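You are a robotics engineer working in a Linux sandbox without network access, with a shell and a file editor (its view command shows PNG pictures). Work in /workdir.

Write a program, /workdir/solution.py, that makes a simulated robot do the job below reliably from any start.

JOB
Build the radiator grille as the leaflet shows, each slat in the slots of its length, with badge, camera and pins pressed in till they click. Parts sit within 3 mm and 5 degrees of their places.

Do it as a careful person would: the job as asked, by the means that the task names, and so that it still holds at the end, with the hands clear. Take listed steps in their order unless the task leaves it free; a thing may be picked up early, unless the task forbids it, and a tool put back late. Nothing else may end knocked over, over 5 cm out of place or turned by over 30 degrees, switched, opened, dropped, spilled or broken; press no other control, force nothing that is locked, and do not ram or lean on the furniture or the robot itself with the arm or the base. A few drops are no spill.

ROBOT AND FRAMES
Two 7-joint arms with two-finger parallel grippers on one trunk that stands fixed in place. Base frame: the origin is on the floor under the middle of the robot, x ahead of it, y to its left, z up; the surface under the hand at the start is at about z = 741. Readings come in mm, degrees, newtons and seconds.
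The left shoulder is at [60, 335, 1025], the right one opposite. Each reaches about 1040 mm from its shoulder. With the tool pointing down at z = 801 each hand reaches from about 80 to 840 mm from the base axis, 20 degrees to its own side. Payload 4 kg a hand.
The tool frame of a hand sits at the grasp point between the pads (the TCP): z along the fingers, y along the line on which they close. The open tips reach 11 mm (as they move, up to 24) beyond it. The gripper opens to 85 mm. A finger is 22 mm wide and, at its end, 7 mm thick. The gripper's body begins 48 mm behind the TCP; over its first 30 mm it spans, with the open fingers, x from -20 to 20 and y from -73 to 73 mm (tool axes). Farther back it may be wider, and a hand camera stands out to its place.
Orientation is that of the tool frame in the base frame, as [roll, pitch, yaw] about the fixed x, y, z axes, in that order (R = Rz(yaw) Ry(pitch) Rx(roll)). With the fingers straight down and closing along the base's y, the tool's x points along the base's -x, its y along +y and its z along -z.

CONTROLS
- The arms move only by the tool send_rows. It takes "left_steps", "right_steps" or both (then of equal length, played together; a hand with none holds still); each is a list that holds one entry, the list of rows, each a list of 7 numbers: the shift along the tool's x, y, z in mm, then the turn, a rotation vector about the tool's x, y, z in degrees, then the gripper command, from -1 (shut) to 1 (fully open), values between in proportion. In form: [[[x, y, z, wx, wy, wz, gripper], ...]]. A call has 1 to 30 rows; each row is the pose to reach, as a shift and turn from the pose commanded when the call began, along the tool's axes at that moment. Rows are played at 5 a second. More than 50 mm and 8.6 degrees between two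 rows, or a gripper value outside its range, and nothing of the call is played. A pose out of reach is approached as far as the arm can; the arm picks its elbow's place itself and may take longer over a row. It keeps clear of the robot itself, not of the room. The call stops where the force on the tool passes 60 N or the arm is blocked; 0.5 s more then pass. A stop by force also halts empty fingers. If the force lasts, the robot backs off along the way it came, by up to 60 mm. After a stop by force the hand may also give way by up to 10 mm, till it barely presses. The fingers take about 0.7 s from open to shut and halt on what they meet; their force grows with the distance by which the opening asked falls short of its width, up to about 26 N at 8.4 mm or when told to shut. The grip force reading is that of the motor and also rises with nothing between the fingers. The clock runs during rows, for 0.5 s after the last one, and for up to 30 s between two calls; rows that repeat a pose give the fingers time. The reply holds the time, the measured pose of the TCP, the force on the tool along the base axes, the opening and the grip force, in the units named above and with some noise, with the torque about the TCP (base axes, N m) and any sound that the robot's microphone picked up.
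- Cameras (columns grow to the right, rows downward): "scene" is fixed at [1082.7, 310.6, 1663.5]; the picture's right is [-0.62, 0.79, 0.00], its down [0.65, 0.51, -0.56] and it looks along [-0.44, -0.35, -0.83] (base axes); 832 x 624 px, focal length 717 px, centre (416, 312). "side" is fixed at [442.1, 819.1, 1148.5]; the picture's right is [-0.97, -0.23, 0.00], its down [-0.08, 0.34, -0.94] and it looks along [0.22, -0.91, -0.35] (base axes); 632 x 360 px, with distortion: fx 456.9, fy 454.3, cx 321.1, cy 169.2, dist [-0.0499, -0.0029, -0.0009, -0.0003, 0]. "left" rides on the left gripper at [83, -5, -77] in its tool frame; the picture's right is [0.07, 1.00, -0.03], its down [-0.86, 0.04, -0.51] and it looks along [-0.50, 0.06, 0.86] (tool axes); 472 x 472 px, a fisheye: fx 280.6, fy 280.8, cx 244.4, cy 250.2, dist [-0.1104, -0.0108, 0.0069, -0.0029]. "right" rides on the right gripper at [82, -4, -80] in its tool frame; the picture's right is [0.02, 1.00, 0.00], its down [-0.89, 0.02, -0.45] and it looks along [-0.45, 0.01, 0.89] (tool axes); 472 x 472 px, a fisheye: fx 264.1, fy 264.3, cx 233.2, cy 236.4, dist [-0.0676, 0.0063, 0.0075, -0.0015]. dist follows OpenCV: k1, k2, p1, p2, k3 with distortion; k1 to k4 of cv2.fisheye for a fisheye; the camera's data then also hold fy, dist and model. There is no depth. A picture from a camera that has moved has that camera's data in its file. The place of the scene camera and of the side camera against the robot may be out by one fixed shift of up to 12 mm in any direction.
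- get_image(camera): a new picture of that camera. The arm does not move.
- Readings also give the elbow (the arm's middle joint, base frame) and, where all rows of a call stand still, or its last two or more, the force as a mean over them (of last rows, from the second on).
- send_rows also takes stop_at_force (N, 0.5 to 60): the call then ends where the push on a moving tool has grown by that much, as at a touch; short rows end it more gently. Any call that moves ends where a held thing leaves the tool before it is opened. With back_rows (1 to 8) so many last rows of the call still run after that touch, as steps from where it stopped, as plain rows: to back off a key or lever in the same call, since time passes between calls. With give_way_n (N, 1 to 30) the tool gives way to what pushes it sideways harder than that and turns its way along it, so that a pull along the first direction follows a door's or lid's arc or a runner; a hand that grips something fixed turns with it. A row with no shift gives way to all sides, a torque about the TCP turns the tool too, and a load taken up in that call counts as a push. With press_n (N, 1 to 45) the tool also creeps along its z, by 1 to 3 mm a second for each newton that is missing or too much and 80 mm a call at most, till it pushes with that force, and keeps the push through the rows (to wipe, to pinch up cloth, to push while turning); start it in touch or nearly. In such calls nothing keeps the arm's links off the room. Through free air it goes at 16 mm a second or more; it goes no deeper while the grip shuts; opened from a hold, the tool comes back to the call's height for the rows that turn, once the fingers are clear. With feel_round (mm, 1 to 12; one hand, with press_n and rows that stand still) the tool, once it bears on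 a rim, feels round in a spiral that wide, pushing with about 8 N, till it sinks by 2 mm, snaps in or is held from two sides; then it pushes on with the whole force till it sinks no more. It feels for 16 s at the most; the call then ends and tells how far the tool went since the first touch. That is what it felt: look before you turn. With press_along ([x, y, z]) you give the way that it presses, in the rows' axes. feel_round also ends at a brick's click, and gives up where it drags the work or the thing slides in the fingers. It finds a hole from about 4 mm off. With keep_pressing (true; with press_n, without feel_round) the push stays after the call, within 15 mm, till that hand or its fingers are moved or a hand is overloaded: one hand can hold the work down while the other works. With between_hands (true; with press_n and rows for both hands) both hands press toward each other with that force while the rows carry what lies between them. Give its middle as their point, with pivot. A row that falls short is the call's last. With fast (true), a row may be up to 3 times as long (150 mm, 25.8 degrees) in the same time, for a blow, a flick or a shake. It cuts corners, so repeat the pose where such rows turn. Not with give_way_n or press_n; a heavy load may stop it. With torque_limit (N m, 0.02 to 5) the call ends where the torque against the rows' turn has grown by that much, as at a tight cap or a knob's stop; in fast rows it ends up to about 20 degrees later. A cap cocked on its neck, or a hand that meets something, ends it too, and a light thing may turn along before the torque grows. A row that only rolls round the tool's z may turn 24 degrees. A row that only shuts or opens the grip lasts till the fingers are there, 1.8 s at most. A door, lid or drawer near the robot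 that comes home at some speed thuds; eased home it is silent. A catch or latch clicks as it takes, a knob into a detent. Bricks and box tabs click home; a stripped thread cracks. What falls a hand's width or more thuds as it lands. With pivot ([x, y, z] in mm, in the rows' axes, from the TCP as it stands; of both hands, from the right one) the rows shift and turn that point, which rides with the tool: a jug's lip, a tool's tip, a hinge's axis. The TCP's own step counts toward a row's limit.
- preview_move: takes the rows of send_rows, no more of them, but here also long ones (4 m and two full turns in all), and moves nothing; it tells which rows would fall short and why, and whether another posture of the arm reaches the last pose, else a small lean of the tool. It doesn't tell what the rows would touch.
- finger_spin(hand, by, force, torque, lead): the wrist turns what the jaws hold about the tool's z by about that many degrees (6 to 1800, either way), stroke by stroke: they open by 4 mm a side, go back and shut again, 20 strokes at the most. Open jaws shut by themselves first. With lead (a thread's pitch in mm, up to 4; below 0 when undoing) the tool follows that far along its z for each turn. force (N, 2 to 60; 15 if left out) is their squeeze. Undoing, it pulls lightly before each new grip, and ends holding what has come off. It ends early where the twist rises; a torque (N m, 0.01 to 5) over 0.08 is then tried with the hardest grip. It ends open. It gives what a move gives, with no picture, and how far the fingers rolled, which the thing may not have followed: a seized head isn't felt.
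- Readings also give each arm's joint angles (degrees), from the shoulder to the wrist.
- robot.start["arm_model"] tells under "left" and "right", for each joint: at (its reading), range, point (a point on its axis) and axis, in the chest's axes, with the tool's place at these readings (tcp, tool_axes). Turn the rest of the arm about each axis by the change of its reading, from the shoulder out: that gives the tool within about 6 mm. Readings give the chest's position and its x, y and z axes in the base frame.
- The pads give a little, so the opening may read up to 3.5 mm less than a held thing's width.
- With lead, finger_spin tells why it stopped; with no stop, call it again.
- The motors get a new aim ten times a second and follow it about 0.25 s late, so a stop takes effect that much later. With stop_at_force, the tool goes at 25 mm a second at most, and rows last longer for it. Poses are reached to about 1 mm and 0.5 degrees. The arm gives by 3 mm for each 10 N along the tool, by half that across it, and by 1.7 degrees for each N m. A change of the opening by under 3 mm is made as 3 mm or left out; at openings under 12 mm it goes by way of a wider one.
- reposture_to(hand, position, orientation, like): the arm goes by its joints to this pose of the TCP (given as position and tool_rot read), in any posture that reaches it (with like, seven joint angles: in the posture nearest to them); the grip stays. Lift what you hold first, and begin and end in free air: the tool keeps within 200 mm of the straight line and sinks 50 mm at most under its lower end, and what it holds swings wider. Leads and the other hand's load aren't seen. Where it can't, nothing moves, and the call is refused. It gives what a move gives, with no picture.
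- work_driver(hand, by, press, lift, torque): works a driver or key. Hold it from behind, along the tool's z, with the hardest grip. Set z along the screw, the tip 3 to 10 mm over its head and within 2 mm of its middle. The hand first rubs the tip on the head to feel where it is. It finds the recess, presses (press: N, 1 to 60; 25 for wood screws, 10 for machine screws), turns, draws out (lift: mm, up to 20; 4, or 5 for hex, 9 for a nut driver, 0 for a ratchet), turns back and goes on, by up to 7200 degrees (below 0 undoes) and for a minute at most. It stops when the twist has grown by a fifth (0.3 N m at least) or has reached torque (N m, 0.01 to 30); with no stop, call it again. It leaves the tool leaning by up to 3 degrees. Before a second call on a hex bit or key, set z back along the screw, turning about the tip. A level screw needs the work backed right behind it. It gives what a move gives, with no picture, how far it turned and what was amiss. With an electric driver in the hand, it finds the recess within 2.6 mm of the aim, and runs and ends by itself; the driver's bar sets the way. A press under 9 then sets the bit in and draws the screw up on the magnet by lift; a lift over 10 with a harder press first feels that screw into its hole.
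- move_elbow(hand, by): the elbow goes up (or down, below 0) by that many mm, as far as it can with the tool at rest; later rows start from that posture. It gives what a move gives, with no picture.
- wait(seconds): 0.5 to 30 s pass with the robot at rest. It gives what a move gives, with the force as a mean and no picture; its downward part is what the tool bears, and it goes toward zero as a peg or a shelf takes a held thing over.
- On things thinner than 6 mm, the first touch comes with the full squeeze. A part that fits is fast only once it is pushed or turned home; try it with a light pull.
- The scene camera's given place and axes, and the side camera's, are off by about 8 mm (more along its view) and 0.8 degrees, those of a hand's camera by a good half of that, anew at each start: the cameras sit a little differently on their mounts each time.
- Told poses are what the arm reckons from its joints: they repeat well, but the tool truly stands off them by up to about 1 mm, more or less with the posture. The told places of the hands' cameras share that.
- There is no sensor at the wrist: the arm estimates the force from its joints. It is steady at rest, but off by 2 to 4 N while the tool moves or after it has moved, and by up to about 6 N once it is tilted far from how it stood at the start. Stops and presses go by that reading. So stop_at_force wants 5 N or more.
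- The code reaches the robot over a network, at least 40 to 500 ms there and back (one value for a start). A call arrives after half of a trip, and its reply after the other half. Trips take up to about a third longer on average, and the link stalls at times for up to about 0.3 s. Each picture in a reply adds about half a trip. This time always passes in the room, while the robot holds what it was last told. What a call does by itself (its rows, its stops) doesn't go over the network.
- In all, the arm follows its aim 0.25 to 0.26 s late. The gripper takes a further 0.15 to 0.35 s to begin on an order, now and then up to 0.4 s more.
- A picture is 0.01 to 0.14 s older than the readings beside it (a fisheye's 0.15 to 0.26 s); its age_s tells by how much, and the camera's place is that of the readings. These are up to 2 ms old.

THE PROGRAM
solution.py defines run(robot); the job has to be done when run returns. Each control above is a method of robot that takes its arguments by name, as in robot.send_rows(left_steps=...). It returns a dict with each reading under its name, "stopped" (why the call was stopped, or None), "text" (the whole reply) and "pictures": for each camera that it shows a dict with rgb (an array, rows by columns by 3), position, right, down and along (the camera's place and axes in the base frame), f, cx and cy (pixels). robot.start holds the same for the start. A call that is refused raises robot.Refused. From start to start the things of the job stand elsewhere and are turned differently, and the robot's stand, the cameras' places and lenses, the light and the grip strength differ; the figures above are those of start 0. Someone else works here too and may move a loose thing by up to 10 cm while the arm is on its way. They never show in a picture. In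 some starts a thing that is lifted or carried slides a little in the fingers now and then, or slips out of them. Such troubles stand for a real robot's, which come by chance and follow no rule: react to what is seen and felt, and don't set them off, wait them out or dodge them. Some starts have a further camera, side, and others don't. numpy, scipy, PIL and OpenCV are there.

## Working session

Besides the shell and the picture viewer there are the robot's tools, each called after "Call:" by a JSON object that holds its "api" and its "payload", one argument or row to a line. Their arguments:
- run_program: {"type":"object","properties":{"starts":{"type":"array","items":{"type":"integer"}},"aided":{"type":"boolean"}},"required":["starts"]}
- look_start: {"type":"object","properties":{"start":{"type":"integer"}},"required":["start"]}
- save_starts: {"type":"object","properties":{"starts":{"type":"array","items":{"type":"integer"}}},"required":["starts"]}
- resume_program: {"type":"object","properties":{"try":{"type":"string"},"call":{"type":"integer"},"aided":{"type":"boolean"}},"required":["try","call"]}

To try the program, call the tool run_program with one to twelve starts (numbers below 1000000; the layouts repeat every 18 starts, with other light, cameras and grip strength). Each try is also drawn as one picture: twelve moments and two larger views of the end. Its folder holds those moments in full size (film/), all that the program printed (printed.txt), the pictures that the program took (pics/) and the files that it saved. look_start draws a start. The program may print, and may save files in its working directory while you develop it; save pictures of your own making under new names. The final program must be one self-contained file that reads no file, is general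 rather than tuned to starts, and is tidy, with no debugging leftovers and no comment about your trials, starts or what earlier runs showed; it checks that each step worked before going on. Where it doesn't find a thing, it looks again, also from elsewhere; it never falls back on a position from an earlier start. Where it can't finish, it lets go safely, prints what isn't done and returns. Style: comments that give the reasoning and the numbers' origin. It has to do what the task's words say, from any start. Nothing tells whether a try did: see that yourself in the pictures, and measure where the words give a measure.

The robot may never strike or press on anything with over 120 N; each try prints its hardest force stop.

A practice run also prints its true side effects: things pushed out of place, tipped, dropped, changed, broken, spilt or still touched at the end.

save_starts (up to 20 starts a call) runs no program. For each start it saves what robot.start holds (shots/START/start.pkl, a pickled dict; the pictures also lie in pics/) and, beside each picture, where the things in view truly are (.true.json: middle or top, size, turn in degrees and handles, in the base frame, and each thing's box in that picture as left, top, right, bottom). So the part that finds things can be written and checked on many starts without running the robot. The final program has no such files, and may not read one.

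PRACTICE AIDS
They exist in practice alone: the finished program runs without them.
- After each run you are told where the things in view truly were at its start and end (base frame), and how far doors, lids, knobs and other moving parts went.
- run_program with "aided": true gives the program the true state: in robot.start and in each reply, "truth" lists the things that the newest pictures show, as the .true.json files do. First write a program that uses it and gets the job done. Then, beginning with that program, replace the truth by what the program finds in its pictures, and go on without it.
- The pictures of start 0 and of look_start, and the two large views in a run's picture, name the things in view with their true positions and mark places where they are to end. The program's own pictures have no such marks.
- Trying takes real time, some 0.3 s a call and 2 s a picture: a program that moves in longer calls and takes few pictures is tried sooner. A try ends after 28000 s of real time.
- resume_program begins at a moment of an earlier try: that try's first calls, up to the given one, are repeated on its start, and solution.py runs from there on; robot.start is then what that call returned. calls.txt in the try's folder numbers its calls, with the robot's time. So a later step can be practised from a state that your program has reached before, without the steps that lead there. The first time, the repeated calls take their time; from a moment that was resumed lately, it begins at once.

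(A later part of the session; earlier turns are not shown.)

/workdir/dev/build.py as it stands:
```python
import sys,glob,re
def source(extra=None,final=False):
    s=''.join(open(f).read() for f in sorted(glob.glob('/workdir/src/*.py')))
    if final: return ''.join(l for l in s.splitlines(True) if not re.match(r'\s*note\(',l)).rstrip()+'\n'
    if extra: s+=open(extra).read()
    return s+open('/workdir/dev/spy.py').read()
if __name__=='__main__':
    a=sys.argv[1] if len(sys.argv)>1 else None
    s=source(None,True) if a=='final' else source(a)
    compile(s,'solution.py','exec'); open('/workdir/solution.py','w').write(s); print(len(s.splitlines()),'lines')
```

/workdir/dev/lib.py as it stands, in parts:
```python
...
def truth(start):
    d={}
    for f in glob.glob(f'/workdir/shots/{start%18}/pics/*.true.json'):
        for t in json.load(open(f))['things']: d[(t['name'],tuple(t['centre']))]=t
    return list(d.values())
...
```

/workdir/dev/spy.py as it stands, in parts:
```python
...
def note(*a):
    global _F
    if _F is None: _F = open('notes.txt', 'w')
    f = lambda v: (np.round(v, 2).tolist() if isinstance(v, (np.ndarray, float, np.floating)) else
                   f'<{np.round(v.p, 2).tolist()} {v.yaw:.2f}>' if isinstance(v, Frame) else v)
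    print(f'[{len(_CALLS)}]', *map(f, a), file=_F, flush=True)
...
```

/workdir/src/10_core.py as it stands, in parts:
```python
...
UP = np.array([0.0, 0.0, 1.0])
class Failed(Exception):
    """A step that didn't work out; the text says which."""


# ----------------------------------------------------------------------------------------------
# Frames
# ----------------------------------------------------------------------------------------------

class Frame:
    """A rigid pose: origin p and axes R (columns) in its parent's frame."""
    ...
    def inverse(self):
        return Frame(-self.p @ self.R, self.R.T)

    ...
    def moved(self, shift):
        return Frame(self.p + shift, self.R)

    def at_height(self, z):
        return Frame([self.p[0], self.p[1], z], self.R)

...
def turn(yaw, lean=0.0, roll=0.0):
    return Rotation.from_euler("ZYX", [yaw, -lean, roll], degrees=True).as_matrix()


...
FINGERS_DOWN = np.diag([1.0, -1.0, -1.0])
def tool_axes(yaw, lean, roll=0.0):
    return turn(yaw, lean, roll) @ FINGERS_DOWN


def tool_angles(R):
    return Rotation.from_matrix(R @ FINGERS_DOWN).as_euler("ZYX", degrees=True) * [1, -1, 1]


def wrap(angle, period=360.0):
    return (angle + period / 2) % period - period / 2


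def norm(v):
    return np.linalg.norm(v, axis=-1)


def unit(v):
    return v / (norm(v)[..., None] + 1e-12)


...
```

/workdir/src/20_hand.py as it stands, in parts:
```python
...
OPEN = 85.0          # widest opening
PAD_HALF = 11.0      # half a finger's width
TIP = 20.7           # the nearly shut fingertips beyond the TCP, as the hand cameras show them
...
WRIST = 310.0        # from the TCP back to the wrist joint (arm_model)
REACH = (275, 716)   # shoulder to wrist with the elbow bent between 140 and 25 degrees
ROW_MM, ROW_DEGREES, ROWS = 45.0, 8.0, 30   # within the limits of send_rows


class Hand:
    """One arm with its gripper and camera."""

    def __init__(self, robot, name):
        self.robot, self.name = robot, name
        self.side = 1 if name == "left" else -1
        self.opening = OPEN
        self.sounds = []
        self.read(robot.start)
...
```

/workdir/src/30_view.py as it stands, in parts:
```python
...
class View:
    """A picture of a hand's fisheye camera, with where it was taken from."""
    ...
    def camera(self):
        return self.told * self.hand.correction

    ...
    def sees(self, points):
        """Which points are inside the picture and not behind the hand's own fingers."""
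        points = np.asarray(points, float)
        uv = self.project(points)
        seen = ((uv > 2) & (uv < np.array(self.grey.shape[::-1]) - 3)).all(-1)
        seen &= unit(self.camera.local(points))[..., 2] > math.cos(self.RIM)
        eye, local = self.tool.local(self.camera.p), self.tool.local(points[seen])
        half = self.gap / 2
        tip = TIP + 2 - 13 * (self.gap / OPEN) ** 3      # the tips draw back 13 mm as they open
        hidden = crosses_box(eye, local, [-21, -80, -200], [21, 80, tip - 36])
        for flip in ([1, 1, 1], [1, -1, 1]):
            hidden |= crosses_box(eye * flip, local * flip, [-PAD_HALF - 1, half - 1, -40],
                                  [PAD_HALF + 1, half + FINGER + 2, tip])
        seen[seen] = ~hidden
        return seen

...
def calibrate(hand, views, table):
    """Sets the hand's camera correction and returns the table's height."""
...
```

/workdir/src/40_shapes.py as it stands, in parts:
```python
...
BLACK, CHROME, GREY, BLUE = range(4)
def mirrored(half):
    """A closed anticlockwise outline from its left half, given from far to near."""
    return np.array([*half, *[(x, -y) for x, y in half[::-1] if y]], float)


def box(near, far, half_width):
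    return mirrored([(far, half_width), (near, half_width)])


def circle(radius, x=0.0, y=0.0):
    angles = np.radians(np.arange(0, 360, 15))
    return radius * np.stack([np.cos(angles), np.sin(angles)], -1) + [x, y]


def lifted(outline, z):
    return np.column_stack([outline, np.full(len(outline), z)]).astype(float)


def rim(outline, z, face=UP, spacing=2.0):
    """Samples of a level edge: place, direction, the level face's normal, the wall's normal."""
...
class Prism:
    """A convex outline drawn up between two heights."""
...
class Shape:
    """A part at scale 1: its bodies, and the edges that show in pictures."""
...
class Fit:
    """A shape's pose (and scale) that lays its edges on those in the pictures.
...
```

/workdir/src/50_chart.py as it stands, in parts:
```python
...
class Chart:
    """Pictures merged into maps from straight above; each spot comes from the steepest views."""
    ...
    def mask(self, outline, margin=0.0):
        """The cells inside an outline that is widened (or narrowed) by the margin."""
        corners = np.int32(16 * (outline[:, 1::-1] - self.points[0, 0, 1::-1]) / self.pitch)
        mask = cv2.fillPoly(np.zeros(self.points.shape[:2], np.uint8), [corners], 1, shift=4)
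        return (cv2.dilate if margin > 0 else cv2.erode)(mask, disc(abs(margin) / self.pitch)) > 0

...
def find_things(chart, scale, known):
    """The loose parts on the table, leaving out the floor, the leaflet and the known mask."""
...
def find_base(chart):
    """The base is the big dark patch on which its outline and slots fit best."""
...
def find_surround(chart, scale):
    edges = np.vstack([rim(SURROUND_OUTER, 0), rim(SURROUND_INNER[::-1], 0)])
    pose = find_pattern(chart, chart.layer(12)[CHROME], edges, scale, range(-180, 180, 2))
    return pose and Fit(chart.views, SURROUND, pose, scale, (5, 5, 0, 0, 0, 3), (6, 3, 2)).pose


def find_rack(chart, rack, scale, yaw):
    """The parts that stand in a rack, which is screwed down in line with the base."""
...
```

```bash
cd /workdir && python - <<'E'
p='/workdir/src/20_hand.py'; s=open(p).read()
a=s.index('class Hand:')
s=s[:a]+'''def tip_length(gap):
    """The fingertips draw back by 13 mm as they open, most of it near the end."""
    return TIP - 13 * (gap / OPEN) ** 3


def blend(a, b, share):
    """A pose between two others. Blending the angles keeps the wrist from its stop at yaw 180."""
    start, end = tool_angles(a.R), tool_angles(b.R)
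    return Frame(a.p + (b.p - a.p) * share, tool_axes(*(start + (end - start) * share)))


def shares(distance, angle, step, ease):
    """The parts of a way that are done after each row; easing out keeps the arm from swinging."""
    count = max(1, math.ceil(distance / step), math.ceil(angle / ROW_DEGREES))
    ending = [count - 0.4, count - 0.1] if ease and distance / count > 12 else []
    return np.array([*range(1, count), *ending, count]) / count


class Hand:
    """One arm with its gripper and camera."""

    def __init__(self, robot, name):
        self.robot, self.name = robot, name
        self.side = 1 if name == "left" else -1
        self.opening = OPEN
        self.read(robot.start)
        self.aim = self.pose                   # the commanded pose, from which rows are reckoned
        self.shoulder = np.add(robot.start["chest position"],
                               robot.start["arm_model"][name]["point"][1])
        self.mounts = []                       # the camera's told place on the hand, per picture
        self.correction = Frame([0, 0, 0])     # its true place against the told one
        self.base = None                       # the grille's base, as this arm reckons it
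        self.clicks = 0

    def read(self, reply):
        name = self.name
        axes = Rotation.from_euler("xyz", reply[name + "_tool_rot"], degrees=True).as_matrix()
        self.pose = Frame(reply[name + "_position"], axes)
        self.gap = reply[name + "_finger_gap"]
        self.force = np.array(reply.get(name + "_mean force", reply[name + "_force"]), float)
        self.joints = reply[name + "_joint angles"]

    def slack(self, pose):
        """By how many mm the wrist is inside its comfortable range at this pose."""
        span = norm(pose([0, 0, -WRIST]) - self.shoulder)
        return min(span - REACH[0], REACH[1] - span)

    def rows(self, poses):
        grip = float(np.clip(2 * self.opening / OPEN - 1, -1, 1))
        steps = [self.aim.inverse() * pose for pose in poses]
        return [[*step.p.tolist(), *Rotation.from_matrix(step.R).as_rotvec(degrees=True).tolist(),
                 grip] for step in steps]

    def path(self, goals, step):
        poses = []
        for last, goal in zip([self.aim, *goals], goals):
            angle = norm(tool_angles(goal.R) - tool_angles(last.R))
            poses += [blend(last, goal, share)
                      for share in shares(norm(goal.p - last.p), angle, step, goal is goals[-1])]
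        return poses

    def move(self, *goals, opening=None, step=ROW_MM):
        """Goes through free air by way of these poses, and comes to rest."""
        if opening is not None:
            self.opening = opening
        trouble = play({self: self.path(goals, step) + [goals[-1]] * 2})
        if trouble:
            raise Failed(f"the {self.name} hand didn't get there ({trouble})")

    def feel(self, goal, force=TOUCH, step=2.0):
        """Goes slowly toward the goal; tells whether a touch stopped it."""
        return bool(play({self: self.path([goal], step)}, stop_at_force=force))

    def grip(self, opening):
        self.opening = opening
        play({self: [self.aim] * 3})

    def face_forward(self):
        """Makes the half turn from the start pose, away from the last joint's nearer stop."""
        model = self.robot.start["arm_model"][self.name]
        sense = np.sign(np.dot(model["axis"][6], model["tool_axes"][2]))
        by = min((self.pose.yaw + k for k in (-360, 0, 360)),
                 key=lambda angle: abs(self.joints[6] + sense * angle))
        rows = [[0, 0, 0, 0, 0, by * min(k / 12, 1), 1] for k in range(1, 15)]
        self.read(self.robot.send_rows(**{self.name + "_steps": [rows]}))
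        self.aim = self.pose

    def park(self):
        """Rises, waits at its own side, and brings a strayed elbow back up."""
        home = Frame([440, 500 * self.side, 960], tool_axes(0, 15))
        if norm(self.pose.p - home.p) > 10:
            self.move(self.aim.at_height(max(self.pose.p[2], 880)), home)
        if abs(self.joints[2]) > 35:
            try:
                self.read(self.robot.reposture_to(
                    hand=self.name, position=home.p.tolist(), orientation=[180, -15, 0],
                    like=[-25, 15, 0, 110, 0, 40, 20]))
                self.aim = self.pose
            except self.robot.Refused:
                pass                           # the posture it has will do as well

    def look(self):
        picture = self.robot.get_image(camera=self.name)["pictures"][self.name]
        view = View(picture, self)
        self.mounts.append(self.pose.inverse() * view.told)
        # The camera's place is told without noise, so with the mean mount it gives the finer pose.
        mount = Frame(np.mean([m.p for m in self.mounts], 0),
                      Rotation.from_matrix([m.R for m in self.mounts]).mean().as_matrix())
        self.pose = view.tool = view.told * mount.inverse()
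        return view


def play(paths, **options):
    """Plays equally long lists of poses, one per hand; returns why it ended early, if it did."""
    robot, count = next((hand.robot, len(poses)) for hand, poses in paths.items())
    for first in range(0, count, ROWS):
        last = min(first + ROWS, count)
        steps = {hand.name + "_steps": [hand.rows(poses[first:last])] for hand, poses in paths.items()}
        reply = robot.send_rows(**steps, **options)
        trouble = reply["stopped"] or next((key for key in reply if "out of reach" in key), None)
        for hand, poses in paths.items():
            hand.read(reply)
            hand.clicks += "click" in reply["text"]
            # The tool lands about 0.3 mm from its aim by chance; only more than that tells of a new aim.
            lost = trouble or "press_n" in options or norm(hand.pose.p - poses[last - 1].p) > 4
            hand.aim = blend(poses[last - 1], hand.pose, 1.0 if lost else 0.25)
        if trouble and "left the tool" in trouble:
            raise Dropped("a part slipped out of the fingers")
        if trouble:
            return trouble
    return None


def eye_pose(spot, yaw, lean):
    """The tool's pose that puts its camera at this spot."""
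    axes = tool_axes(yaw, lean)
    return Frame(np.asarray(spot, float) - axes @ EYE, axes)


'''
s=s.replace('''ROW_MM, ROW_DEGREES''','''EYE = (82, 0, -80)   # the hand camera in the tool's frame
TOUCH = 10.0         # a push that stands clear of the force estimate's 2 to 4 N of error
ROW_MM, ROW_DEGREES''',1)
open(p,'w').write(s)
p='/workdir/src/10_core.py'; s=open(p).read()
s=s.replace('''the text says which."""
''','''the text says which."""


class Dropped(Failed):
    """A part has left the fingers on its way."""
''')
open(p,'w').write(s)
p='/workdir/src/30_view.py'; s=open(p).read()
s=s.replace("tip = TIP + 2 - 13 * (self.gap / OPEN) ** 3      # the tips draw back 13 mm as they open","tip = tip_length(self.gap) + 2")
open(p,'w').write(s)
E
cat > src/45_parts.py <<'E'
# ----------------------------------------------------------------------------------------------
# The grille, in mm at scale 1, as measured in close pictures. All parts share one scale.
# ----------------------------------------------------------------------------------------------

# Base coordinates: x away from the robot, origin on the base's top, midway along the line on
# which the far slots end.
BASE_TOP = 23.0
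SLAT_LENGTHS = {"longest slat": 94.2, "long slat": 87.9, "medium slat": 80.0, "short slat": 70.2,
                "shortest slat": 59.1}
SLOTS = [(40.2 + 25 * i, length + 1.8) for i, length in enumerate(SLAT_LENGTHS.values())]
SLOT_FLOOR = -8.0                                # where the foot of a seated slat or bar is
PIN_HOLES = [(5.5, 0.0), (-90.5, 80.5), (-90.5, -80.5), (4.7, 128.0), (4.7, -128.0)]
BASE_OUTLINE = mirrored([(16, 165.2), (-2.9, 184.2), (-43.1, 184.2), (-63.4, 173.9), (-87.4, 123.4),
                         (-102.2, 82.3), (-114.1, 38.5), (-119.3, 0)])
LUGS = [box(-118, 36, 13) + [0, y] for y in (-119, 119)]     # by which it is screwed to the table
BAR_X, BAR_TOP = -51.5, 18.5
BAR_BODY = mirrored([(38.8, 15.4), (37.3, 18.8), (33.8, 20.2), (-33.8, 20.2), (-37.3, 18.8), (-38.8, 15.4)])
BAR_HOLES = {"camera": (-24.0, 5.5), "badge": (15.2, 4.7)}   # x on the bar, radius
SURROUND_X, SURROUND_TOP = -52.5, 11.0
SURROUND_OUTER = mirrored([(63.1, 161.5), (47.6, 177.7), (10, 177.7), (-5.5, 170), (-12, 158.6), (-30.7, 119),
                           (-46.3, 79.3), (-56.5, 39.6), (-61.7, 0)])
SURROUND_INNER = mirrored([(47.6, 155.6), (40.6, 162.2), (14, 162.2), (6, 158.6), (-14.4, 119), (-30.7, 79.3),
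                           (-40.6, 39.6), (-45.6, 0)])
RACKS = [[("pin", 31.8 * k) for k in range(-2, 3)], [("camera", -27.8), ("badge", 27.8)]]
RACK_FLOOR = 6.0


def hole(x, y, radius, z):
    return rim(circle(radius, x, y)[::-1], z)


def base_shape():
    far, near = [(0, 9.4), (-6.5, 9.4)], [(-96.5, 5.6), (2 * BAR_X, 5.6)]
    for y, length in SLOTS:
        far += [(-6.5, y - 3.8), (0, y - 3.8), (0, y + 3.8), (-6.5, y + 3.8)]
        notch = mirrored([(6.5 - length, 7), (6.5 - length, 3.8), (-length, 3.8)])
        near = [*notch + [0, y], *near]
    opening = mirrored(far + [(-6.5, 159.2), (-44, 159.2)] + near)
    return Shape(outline=[rim(BASE_OUTLINE, 2.5, spacing=5)],
                 crease=[rim(opening[::-1], 0), *(hole(x, y, 3.2, 0)[::2] for x, y in PIN_HOLES)])


def slat_shape(length):
    """A black strip whose ends are the tabs, a black foot, and the chrome with its bright ridge."""
    end = length / 2
    return Shape(Prism(box(-end, end, 2.7), 2, 9), Prism(box(12 - end, end - 12, 4.5), 0, 11),
                 Prism(box(12 - end, end - 12, 4.5), 11, 21, CHROME),
                 shine=[rim(box(13.7 - end, end - 13.7, 3.5), 21.5, spacing=3)])


BASE = base_shape()
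SURROUND = Shape(shine=[rim(SURROUND_OUTER, SURROUND_TOP, spacing=4),
                        rim(SURROUND_INNER[::-1], SURROUND_TOP, spacing=4)],
                 spot=[hole(x - SURROUND_X, y, 3.5, SURROUND_TOP) for x, y in PIN_HOLES])
# A loose part's origin is under its middle, at its lowest point.
SHAPES = {name: slat_shape(length) for name, length in SLAT_LENGTHS.items()} | {
    "centre bar": Shape(Prism(BAR_BODY, 0, BAR_TOP, GREY), Prism(box(0, 50.5, 8.2), 2, 9),
                        Prism(box(-50.5, 0, 4.5), 2, 9),
                        spot=[hole(x, 0, radius, BAR_TOP) for x, radius in BAR_HOLES.values()]),
    "pin": Shape(Prism(circle(6), 18, 28), Prism(circle(2.5)[::2], 0, 18)),
    "camera": Shape(Prism(circle(8), 10, 21, GREY), Prism(circle(4.5)[::2], 0, 10, GREY)),
    "badge": Shape(Prism(circle(18), 10, 18, CHROME), Prism(circle(14), 18, 19, BLUE),
                   Prism(circle(3.5)[::2], 0, 10, CHROME), spot=[hole(0, 0, 14.5, 19)]),
}
# How each is held: its width, the height of the fingers' lowest corner, and how far ahead of the
# part's middle the fingertips' middle is.
GRIPS = {name: (10, 8, 0) for name in SLAT_LENGTHS} | {
    "centre bar": (40.5, 7, 0), "surround": (19, 3.5, 27),
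    "pin": (12, 19.2, 4), "camera": (16, 11.2, 3), "badge": (36.5, 11.2, 3)}


class Seat:
    """A place in the grille, in base coordinates, and the kind of part that belongs there."""

    def __init__(self, kind, *place):
        self.kind, self.place, self.filled = kind, np.array(place, float), False


def leaflet_steps():
    """The seats in the leaflet's order: bar, slats from the middle outward, surround, pins, camera, badge."""
    return [Seat("centre bar", BAR_X, 0, SLOT_FLOOR),
            *(Seat(kind, -length / 2, side * y, SLOT_FLOOR)
              for kind, (y, length) in zip(SLAT_LENGTHS, SLOTS) for side in (1, -1)),
            Seat("surround", SURROUND_X, 0, 0),
            *(Seat("pin", x, y, SURROUND_TOP - SHAPES["pin"].bodies[0].low) for x, y in PIN_HOLES),
            *(Seat(kind, BAR_X + x, 0, SLOT_FLOOR + BAR_TOP - SHAPES[kind].bodies[0].low)
              for kind, (x, _) in BAR_HOLES.items())]


E
cat > dev/run_b.py <<'E'
def tr(robot,p):
    T=robot.truth or []
    if isinstance(T,dict): T=T['things']
    if T:
        t=min(T,key=lambda t:norm(np.array(t['centre'])-p)); return t['name'],t['centre'],t['yaw'],t['tilt'],t['foot_top_z']
def peer(hand,spot,yaw,lean,opening=None):
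    hand.move(eye_pose(spot,yaw,lean),opening=opening); return hand.look()
def run(robot):
    H=[Hand(robot,n) for n in('left','right')]
    for h in H:
        h.face_forward(); h.park()
    views=[];tables=[]
    for h in H:
        m=250 if h.side>0 else -330; s=h.side
        V=[peer(h,(x,m+s*y,1010),0,22) for x,y in((520,215),(750,215),(750,0),(740,-215),(540,-215),(520,0))]
        V+=[peer(h,a[:3],*a[3:]) for a in((580,m+s*50+40,950,60,0),(520,m+s*50+20,950,120,0),(640,m+s*50,930,0,-10),(580,m+s*50-40,950,-60,0),(520,m+s*50-20,950,-120,0))]
        h.park(); tables.append(calibrate(h,V,741)); views+=V
    table=np.mean(tables); c=Chart(views,table,(330,1020,-780,660),2); b=find_base(c); S=b.scale
    sur=find_surround(c,S); known=c.mask(sur(lifted(SURROUND_OUTER,0)*S),7)
    for o in (BASE_OUTLINE,*LUGS): known|=c.mask(b.pose(lifted(o,0)*S),7)
    rk=[x for r in RACKS for x in find_rack(c,r,S,b.pose.yaw)]
    for x in rk: known|=c.mask(x.pose(lifted(box(-22,22,24),0)*S),3)
    things=rk+[t for t in find_things(c,S,known) if 400<t.pose.p[0]<890]
    note(tables,b.pose,b.scale,[(t.kind,t.pose.p[:2].round().tolist()) for t in things[7:]])
    for h in H:
        V=[peer(h,b.pose([x,y*h.side,z]),b.pose.yaw,l) for x,y,z,l in((-45,130,160,15),(10,0,150,15),(-90,0,160,20),(-45,-70,160,25))]
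        f=Fit(V,BASE,b.pose,b.scale,(2,2,2,0,0,1,1),(3,2,1,1)); note('base',h.name,f.pose,f.scale,f.score); h.base=f.pose; h.S=f.scale; h.park()
    S=np.mean([h.S for h in H])
    _pickle.dump(dict(table=table,S=S,BS=S,base={h.name:(h.base.p,h.base.R) for h in H},corr={h.name:(h.correction.p,h.correction.R) for h in H}),open('state.pkl','wb'))
    placed=[]
    def grasp(kind,lean):
        w,z,x=np.array(GRIPS[kind])*S
        R=tool_axes(0,lean); return Frame(np.array([x,0,z+PAD_HALF*math.sin(math.radians(lean))])-R[:,2]*tip_length(w),R)
    def surround(seat):
        P={};G={}
        for h in H: h.park()
        for h in H:
            end=np.array([27,171*h.side,0])*S
            v=peer(h,sur(end-[10,30*h.side,0])+175*UP,sur.yaw,15,85); f=Fit([v],SURROUND,sur,S,(3,3,0,0,0,1)); note('SUR',f.pose,f.score,tr(robot,sur.p))
            if f.score<.4: return
            P[h]=f.pose; G[h]=Frame(end)*grasp('surround',15); h.move((P[h]*G[h]).moved(25*UP),opening=19*S+12)
        for h in H: note('down',h.feel(P[h]*G[h],step=4),h.force)
        for h in H: h.opening=0
        play({h:[h.aim]*3 for h in H}); note('grip',[(h.gap,h.force.tolist()) for h in H])
        def both(A,B,n,**o):
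            return play({h:[Frame(A[h].p+(B[h].p-A[h].p)*t,turn(A[h].yaw+(B[h].yaw-A[h].yaw)*t))*G[h] for t in [*(np.arange(1,n+1)/n),1,1]] for h in H},**o)
        U={h:P[h].moved(46*S*UP) for h in H}; both(P,U,5)
        for h in H:
            f=Fit([h.look()],SURROUND,U[h],S,(1,1,1,.3,2,.3)); note('HELD',U[h].inverse()*f.pose,f.score,h.force,tr(robot,U[h].p))
        T={h:(h.base*seat).moved(20*UP) for h in H}; both(U,T,12)
        for h in H:
            f=Fit([h.look()],SURROUND,T[h],S,(1,1,1,.3,2,.3)); note('HOVER',T[h].inverse()*f.pose,f.score,h.force,tr(robot,T[h].p))
        D={h:T[h].moved(-21*UP) for h in H}; st=both(T,D,14,stop_at_force=12); note('INSERT',[((h.pose.p-(h.base*seat*G[h]).p).round(1).tolist(),h.force.tolist()) for h in H])
        for h in H: h.look(); h.opening=19*S+5
        play({h:[h.aim]*3 for h in H})
        for h in H: h.move(h.aim.moved(30*UP),step=10)
        for h in H:
            v=peer(h,h.base(np.array([-40,130*h.side,175])),h.base.yaw,15); f=Fit([v],SURROUND,h.base*seat,S,(2,2,0,0,0,1)); note('DONE',(h.base*seat).inverse()*f.pose,f.score,h.base*seat,tr(robot,f.pose.p))
    def part(seat,t):
        kind=t.kind; shape=SHAPES[kind]; rnd=kind in('pin','camera','badge')
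        t.pose=Frame(t.pose.p,turn(wrap(t.pose.yaw,180)))
        opts=[(lean+(0 if h.side*t.pose.p[1]>0 else 6)+abs(yaw)*.2,lean,i,yaw) for lean in(15,20,25,30,35,40) for i,h in enumerate(H) for yaw in((0,20,-20) if kind=='pin' else (0,)) if min(h.slack((p*Frame([0,0,0],turn(yaw))*grasp(kind,lean)).moved(dz*UP)) for p in(t.pose,h.base*seat) for dz in(0,50))>0]
        if not opts: note('NO WAY',t.kind,t.pose); return
        _,lean,i,yaw=min(opts); h=H[i]; H[1-i].park(); G=Frame([0,0,0],turn(yaw))*grasp(kind,lean)
        h.move(h.aim.at_height(max(h.pose.p[2],table+110)),Frame(t.pose.p+[-40,0,110],t.pose.R@G.R),opening=60)
        v=peer(h,t.pose.p+180*UP,t.pose.yaw+yaw,lean)
        f=Fit([v],shape,t.pose,S,(3,3,0,0,0,0 if rnd else 3)); note('PART',t.kind,h.name,lean,t.pose,f.pose,f.score,tr(robot,t.pose.p))
        if f.score<.4: return
        P=f.pose*G; w=GRIPS[kind][0]*S
        h.move(P.moved(30*UP),opening=w+9); st=h.feel(P,step=4); note('down',st,h.pose.p-P.p,h.force,h.gap)
        h.grip(0); note('grip',h.gap/S,h.force); held=G.inverse()
        try:
            h.move(P.moved((52*S+table-f.pose.p[2])*UP)); v=h.look(); g=Fit([v],shape,h.pose*held,S,(2,1,.5,1,1,2)); d=(h.pose*held).inverse()*g.pose
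            note('HELD',d,tool_angles(d.R@FINGERS_DOWN),g.score)
            if not rnd: held=held*Frame([*d.p[:2],0],turn(d.yaw))
            goal=h.base*seat*held.inverse(); top=h.aim.p[2]; hover=goal.moved([-40,0,34] if rnd else 20*UP)
            h.move(Frame([min(h.pose.p[0],720),h.pose.p[1],top],h.aim.R),hover.at_height(max(top,hover.p[2])),hover,step=25); v=h.look()
            g=Fit([v],shape,h.pose*held,S,(2,1,2,1,3,2)); d=(h.pose*held).inverse()*g.pose
            f=Fit([v],BASE,h.base,S,(1,1,.3,0,0,.3),(2,1,1),placed+[(shape,h.pose*held)]); note('HOVER',h.base.inverse()*f.pose,f.score,'held',d,g.score,(h.pose*held).p,tr(robot,h.pose.p))
            if rnd:
                off=Frame(np.array([SURROUND_X,0,0] if kind=='pin' else [BAR_X,0,SLOT_FLOOR])*S)
                f=Fit([v],SURROUND if kind=='pin' else Shape(spot=[hole(x,0,r,BAR_TOP) for x,r in BAR_HOLES.values()]),h.base*off,S,(1,1,0,0,0,.4),(2,1,1),[(shape,h.pose*held)])
                f.pose=f.pose*off.inverse(); note('HOST',(h.base*seat).inverse()*f.pose*seat,f.score)
            goal=f.pose*seat*held.inverse()
            if rnd: h.move(goal.moved(34*UP),goal.moved((shape.bodies[0].low*S+4)*UP)); h.look()
            else: h.move(goal.moved(11*UP))
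            f0=h.force; st=h.feel(goal.moved(-1*UP),14 if rnd else 10,1.5); note('INSERT',st,h.pose.p-goal.p,h.force-f0,h.clicks)
            if rnd: h.look()
        except Dropped:
            note('DROP',kind,h.pose); print('drop',kind); p=h.pose.p; back=unit((P.p-p)*[1,1,0])
            h.move(h.aim.at_height(table+120),opening=85)
            for d in(20,90): peer(h,[*(p+back*d)[:2],table+200],0,lean)
            note([(x['name'],x['centre'],x['tilt']) for x in (robot.truth['things'] if isinstance(robot.truth,dict) else robot.truth) if kind in x['name']]); return
        h.grip(w+4); h.move(h.aim.moved(30*UP),step=10)
        if rnd:
            R=goal.R; crown=(f.pose*seat)([0,0,max(b.high for b in shape.bodies)*S]); pp=Frame(crown-R@[-PAD_HALF+1,0,TIP],R)
            h.move(pp.moved(28*UP),opening=0); h.look(); f0=h.force; st=h.feel(pp.moved(-4*UP)); note('TOUCH',st,h.pose.p-pp.p,h.force-f0,h.clicks)
            play({h:[h.aim]*10},press_n=45,press_along=(-R[2]).tolist()); note('PRESS',h.pose.p-pp.p,h.force-f0,h.clicks); h.look()
            h.move(pp.moved(30*UP),step=10)
        v=peer(h,(f.pose*seat).p+185*UP,f.pose.yaw,lean); note('DONE',f.pose*seat,tr(robot,(f.pose*seat).p+11*UP))
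        placed.append((shape,f.pose*seat))
    for s in leaflet_steps():
        seat=Frame(s.place*S)
        if s.kind=='surround': surround(seat); continue
        ts=sorted([t for t in things if t.kind==s.kind],key=lambda t:-t.pose.p[1])
        if ts: things.remove(ts[0]); part(seat,ts[0])
    for h in H: h.park()
    robot.get_image(camera='scene')
E
python dev/build.py dev/run_b.py
```

```text
1007 lines
```

Call:
{"api": "run_program", "payload": {
  "starts": [0,1,5,14],
  "aided": true
}}

```text
start 0: the program ran to its end; ended at 543 s after 260 calls; force stops 0; side effects: none; picture: runs/009_start0/film.png
truly, at the start (base frame, mm): longest slat middle [782.0, 264.0, 753.0], turned -96.0 degrees; longest slat middle [634.0, 164.0, 753.0], turned -84.0 degrees; long slat middle [706.0, -600.0, 753.0], turned -119.0 degrees; long slat middle [508.0, 107.0, 753.0], turned -101.0 degrees; medium slat middle [592.0, -390.0, 753.0], turned 70.0 degrees; medium slat middle [475.0, -497.0, 753.0], turned 77.0 degrees; short slat middle [568.0, -466.0, 753.0], turned 70.0 degrees; short slat middle [723.0, 351.0, 753.0], turned 75.0 degrees; shortest slat middle [646.0, 104.0, 753.0], turned 70.0 degrees; shortest slat middle [429.0, -393.0, 753.0], turned 97.0 degrees; centre bar middle [632.0, 267.0, 751.0], turned -94.0 degrees; grille surround middle [501.0, -119.0, 747.0], turned -90.0 degrees; ring badge middle [737.0, 178.0, 756.0], turned -96.0 degrees; front camera middle [731.0, 123.0, 758.0], turned -96.0 degrees; push pin middle [680.0, -391.0, 761.0], turned -96.0 degrees; push pin middle [677.0, -423.0, 761.0], turned -96.0 degrees
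truly, at the end (base frame, mm): longest slat middle [770.0, 265.0, 753.0], turned -95.0 degrees; longest slat middle [678.0, -178.0, 768.0], turned -96.0 degrees; long slat middle [679.0, -202.0, 768.0], turned -96.0 degrees; long slat middle [693.0, -72.0, 768.0], turned -96.0 degrees; medium slat middle [699.0, -47.0, 768.0], turned 84.0 degrees; medium slat middle [681.0, -228.0, 768.0], turned 84.0 degrees; short slat middle [683.0, -253.0, 768.0], turned 84.0 degrees; short slat middle [706.0, -22.0, 768.0], turned 84.0 degrees; shortest slat middle [714.0, 2.0, 768.0], turned 84.0 degrees; shortest slat middle [564.0, -327.0, 753.0], turned 89.0 degrees; centre bar middle [680.0, -136.0, 765.0], turned -96.0 degrees; grille surround middle [505.0, -121.0, 747.0], turned -90.0 degrees; ring badge middle [737.0, 178.0, 756.0], turned -96.0 degrees; front camera middle [731.0, 123.0, 758.0], turned -96.0 degrees; push pin middle [680.0, -391.0, 761.0], turned -96.0 degrees; push pin middle [677.0, -423.0, 761.0], turned -96.0 degrees
drop longest slat
drop shortest slat
CRASH h
    return play({h:[Frame(A[h].p+(B[h].p-A[h].p)*t,turn(A[h].yaw+(B[h].yaw-A[h].yaw)*t))*G[h] for t in [*(np.arange(1,n+1)/n),1,1]] for h in H},**o)
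  File "solution.py", line 234, in play
    raise Dropped("a part slipped out of the fingers")
<run_path>.Dropped: a part slipped out of the fingers

start 1: the program ran to its end; ended at 581 s after 261 calls; force stops 0; side effects: none; picture: runs/009_start1/film.png
truly, at the start (base frame, mm): longest slat middle [467.0, 258.0, 759.0], turned 73.0 degrees; longest slat middle [499.0, 344.0, 759.0], turned 111.0 degrees; long slat middle [799.0, 353.0, 759.0], turned 142.0 degrees; long slat middle [614.0, 249.0, 759.0], turned 115.0 degrees; medium slat middle [629.0, -245.0, 759.0], turned 95.0 degrees; medium slat middle [515.0, -278.0, 759.0], turned 77.0 degrees; short slat middle [631.0, -286.0, 759.0], turned 82.0 degrees; short slat middle [665.0, -454.0, 759.0], turned 70.0 degrees; shortest slat middle [537.0, -370.0, 759.0], turned -80.0 degrees; shortest slat middle [593.0, 465.0, 759.0], turned -119.0 degrees; centre bar middle [514.0, 411.0, 757.0], turned -97.0 degrees; grille surround middle [527.0, -11.0, 753.0], turned -95.0 degrees; ring badge middle [688.0, 333.0, 763.0], turned -85.0 degrees; front camera middle [694.0, 272.0, 765.0], turned -85.0 degrees; push pin middle [738.0, -234.0, 768.0], turned -85.0 degrees; push pin middle [741.0, -269.0, 768.0], turned -85.0 degrees
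truly, at the end (base frame, mm): longest slat middle [698.0, -33.0, 776.0], turned 95.0 degrees; longest slat middle [690.0, 55.0, 776.0], turned 95.0 degrees; long slat middle [690.0, 82.0, 776.0], turned 95.0 degrees; long slat middle [703.0, -60.0, 776.0], turned 95.0 degrees; medium slat middle [693.0, 110.0, 776.0], turned 95.0 degrees; medium slat middle [711.0, -87.0, 776.0], turned 95.0 degrees; short slat middle [696.0, 137.0, 776.0], turned 95.0 degrees; short slat middle [717.0, -114.0, 776.0], turned 95.0 degrees; shortest slat middle [726.0, -141.0, 776.0], turned -85.0 degrees; shortest slat middle [699.0, 165.0, 776.0], turned -85.0 degrees; centre bar middle [689.0, 10.0, 773.0], turned -85.0 degrees; grille surround middle [529.0, -11.0, 753.0], turned -95.0 degrees; ring badge middle [688.0, 333.0, 763.0], turned -85.0 degrees; front camera middle [694.0, 272.0, 765.0], turned -85.0 degrees; push pin middle [738.0, -234.0, 768.0], turned -85.0 degrees; push pin middle [741.0, -269.0, 768.0], turned -85.0 degrees
CRASH h
    return play({h:[Frame(A[h].p+(B[h].p-A[h].p)*t,turn(A[h].yaw+(B[h].yaw-A[h].yaw)*t))*G[h] for t in [*(np.arange(1,n+1)/n),1,1]] for h in H},**o)
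  File "solution.py", line 234, in play
    raise Dropped("a part slipped out of the fingers")
<run_path>.Dropped: a part slipped out of the fingers

start 5: the program ran to its end; ended at 481 s after 248 calls; force stops 0; side effects: the hand isn't clear of grille surround; picture: runs/009_start5/film.png
truly, at the start (base frame, mm): longest slat middle [500.0, -357.0, 759.0], turned -70.0 degrees; longest slat middle [584.0, -296.0, 759.0], turned -99.0 degrees; long slat middle [684.0, 364.0, 759.0], turned 121.0 degrees; long slat middle [518.0, 300.0, 759.0], turned 73.0 degrees; medium slat middle [629.0, -370.0, 759.0], turned -110.0 degrees; medium slat middle [600.0, 441.0, 759.0], turned -106.0 degrees; short slat middle [588.0, 196.0, 759.0], turned -77.0 degrees; short slat middle [612.0, -251.0, 759.0], turned -96.0 degrees; shortest slat middle [523.0, 228.0, 759.0], turned -110.0 degrees; shortest slat middle [515.0, -261.0, 759.0], turned -88.0 degrees; centre bar middle [529.0, 365.0, 756.0], turned -86.0 degrees; grille surround middle [531.0, -20.0, 752.0], turned -94.0 degrees; ring badge middle [703.0, 307.0, 762.0], turned -87.0 degrees; front camera middle [705.0, 251.0, 764.0], turned -87.0 degrees; push pin middle [731.0, -264.0, 766.0], turned -87.0 degrees; push pin middle [732.0, -297.0, 766.0], turned -87.0 degrees
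truly, at the end (base frame, mm): longest slat middle [698.0, -54.0, 773.0], turned -87.0 degrees; longest slat middle [694.0, 28.0, 773.0], turned -87.0 degrees; long slat middle [696.0, 53.0, 773.0], turned 93.0 degrees; long slat middle [703.0, -78.0, 773.0], turned 93.0 degrees; medium slat middle [708.0, -104.0, 773.0], turned -87.0 degrees; medium slat middle [699.0, 78.0, 773.0], turned -87.0 degrees; short slat middle [702.0, 104.0, 773.0], turned -87.0 degrees; short slat middle [713.0, -128.0, 773.0], turned -87.0 degrees; shortest slat middle [707.0, 129.0, 773.0], turned -87.0 degrees; shortest slat middle [515.0, -261.0, 759.0], turned -88.0 degrees; centre bar middle [693.0, -13.0, 771.0], turned -87.0 degrees; grille surround middle [533.0, -20.0, 752.0], turned -94.0 degrees; ring badge middle [703.0, 307.0, 762.0], turned -87.0 degrees; front camera middle [705.0, 251.0, 764.0], turned -87.0 degrees; push pin middle [731.0, -264.0, 766.0], turned -87.0 degrees; push pin middle [732.0, -297.0, 766.0], turned -87.0 degrees
CRASH h
    return play({h:[Frame(A[h].p+(B[h].p-A[h].p)*t,turn(A[h].yaw+(B[h].yaw-A[h].yaw)*t))*G[h] for t in [*(np.arange(1,n+1)/n),1,1]] for h in H},**o)
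  File "solution.py", line 234, in play
    raise Dropped("a part slipped out of the fingers")
<run_path>.Dropped: a part slipped out of the fingers

start 14: the program ran to its end; ended at 570 s after 262 calls; force stops 0; side effects: none; picture: runs/009_start14/film.png
truly, at the start (base frame, mm): longest slat middle [613.0, 204.0, 746.0], turned -79.0 degrees; longest slat middle [557.0, -359.0, 746.0], turned -89.0 degrees; long slat middle [660.0, -280.0, 746.0], turned 75.0 degrees; long slat middle [584.0, -424.0, 746.0], turned -106.0 degrees; medium slat middle [795.0, 363.0, 746.0], turned -99.0 degrees; medium slat middle [584.0, 239.0, 746.0], turned -98.0 degrees; short slat middle [548.0, 300.0, 746.0], turned -82.0 degrees; short slat middle [713.0, 443.0, 746.0], turned -72.0 degrees; shortest slat middle [524.0, -308.0, 746.0], turned -73.0 degrees; shortest slat middle [792.0, -447.0, 746.0], turned 119.0 degrees; centre bar middle [570.0, 389.0, 744.0], turned -109.0 degrees; grille surround middle [518.0, -59.0, 740.0], turned -99.0 degrees; ring badge middle [718.0, 293.0, 750.0], turned -89.0 degrees; front camera middle [719.0, 228.0, 752.0], turned -89.0 degrees; push pin middle [730.0, -273.0, 756.0], turned -89.0 degrees; push pin middle [730.0, -311.0, 756.0], turned -89.0 degrees
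truly, at the end (base frame, mm): longest slat middle [701.0, 16.0, 764.0], turned -89.0 degrees; longest slat middle [703.0, -77.0, 764.0], turned -89.0 degrees; long slat middle [703.0, 45.0, 764.0], turned 91.0 degrees; long slat middle [707.0, -107.0, 764.0], turned -89.0 degrees; medium slat middle [708.0, 75.0, 764.0], turned -89.0 degrees; medium slat middle [712.0, -135.0, 764.0], turned -89.0 degrees; short slat middle [718.0, -164.0, 764.0], turned -89.0 degrees; short slat middle [712.0, 104.0, 764.0], turned -89.0 degrees; shortest slat middle [718.0, 132.0, 764.0], turned -89.0 degrees; shortest slat middle [725.0, -193.0, 764.0], turned 92.0 degrees; centre bar middle [697.0, -31.0, 761.0], turned -89.0 degrees; grille surround middle [519.0, -59.0, 740.0], turned -99.0 degrees; ring badge middle [718.0, 293.0, 750.0], turned -89.0 degrees; front camera middle [719.0, 228.0, 752.0], turned -89.0 degrees; push pin middle [730.0, -273.0, 756.0], turned -89.0 degrees; push pin middle [730.0, -311.0, 756.0], turned -89.0 degrees
CRASH h
    return play({h:[Frame(A[h].p+(B[h].p-A[h].p)*t,turn(A[h].yaw+(B[h].yaw-A[h].yaw)*t))*G[h] for t in [*(np.arange(1,n+1)/n),1,1]] for h in H},**o)
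  File "solution.py", line 234, in play
    raise Dropped("a part slipped out of the fingers")
<run_path>.Dropped: a part slipped out of the fingers
```

```bash
cd /workdir && ls src dev runs && wc -l src/*.py dev/*.py
```

```text
dev:
base.py
build.py
cal.py
cams0.pkl
cams1.pkl
collect1.py
collect2.py
g1.py
g2.py
g4.py
gv.py
lib.py
mont.py
run_a.py
run_b.py
run_survey.py
spy.py
t1.py
t_avg.py
t_cal.py
t_find.py
t_reach.py
t_tones.py

runs:
002_start0
003_start0
003_start14
003_start5
003_start7
005_start54
005_start90
006_start1
006_start13
006_start14
006_start2
006_start4
006_start5
006_start8
006_start9
007_start0
007_start13
007_start4
008_start0
008_start1
008_start13
008_start14
008_start2
008_start4
008_start5
008_start9
009_start0
009_start1
009_start14
009_start5

src:
10_core.py
20_hand.py
30_view.py
40_shapes.py
45_parts.py
50_chart.py
   91 src/10_core.py
  154 src/20_hand.py
  182 src/30_view.py
  159 src/40_shapes.py
   89 src/45_parts.py
  187 src/50_chart.py
   66 dev/base.py
   10 dev/build.py
   92 dev/cal.py
   40 dev/collect1.py
   52 dev/collect2.py
   24 dev/g1.py
   17 dev/g2.py
   18 dev/g4.py
   19 dev/gv.py
   98 dev/lib.py
   14 dev/mont.py
   65 dev/run_a.py
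  108 dev/run_b.py
   13 dev/run_survey.py
   37 dev/spy.py
   23 dev/t1.py
   21 dev/t_avg.py
   16 dev/t_cal.py
   19 dev/t_find.py
   16 dev/t_reach.py
    7 dev/t_tones.py
 1637 total
```

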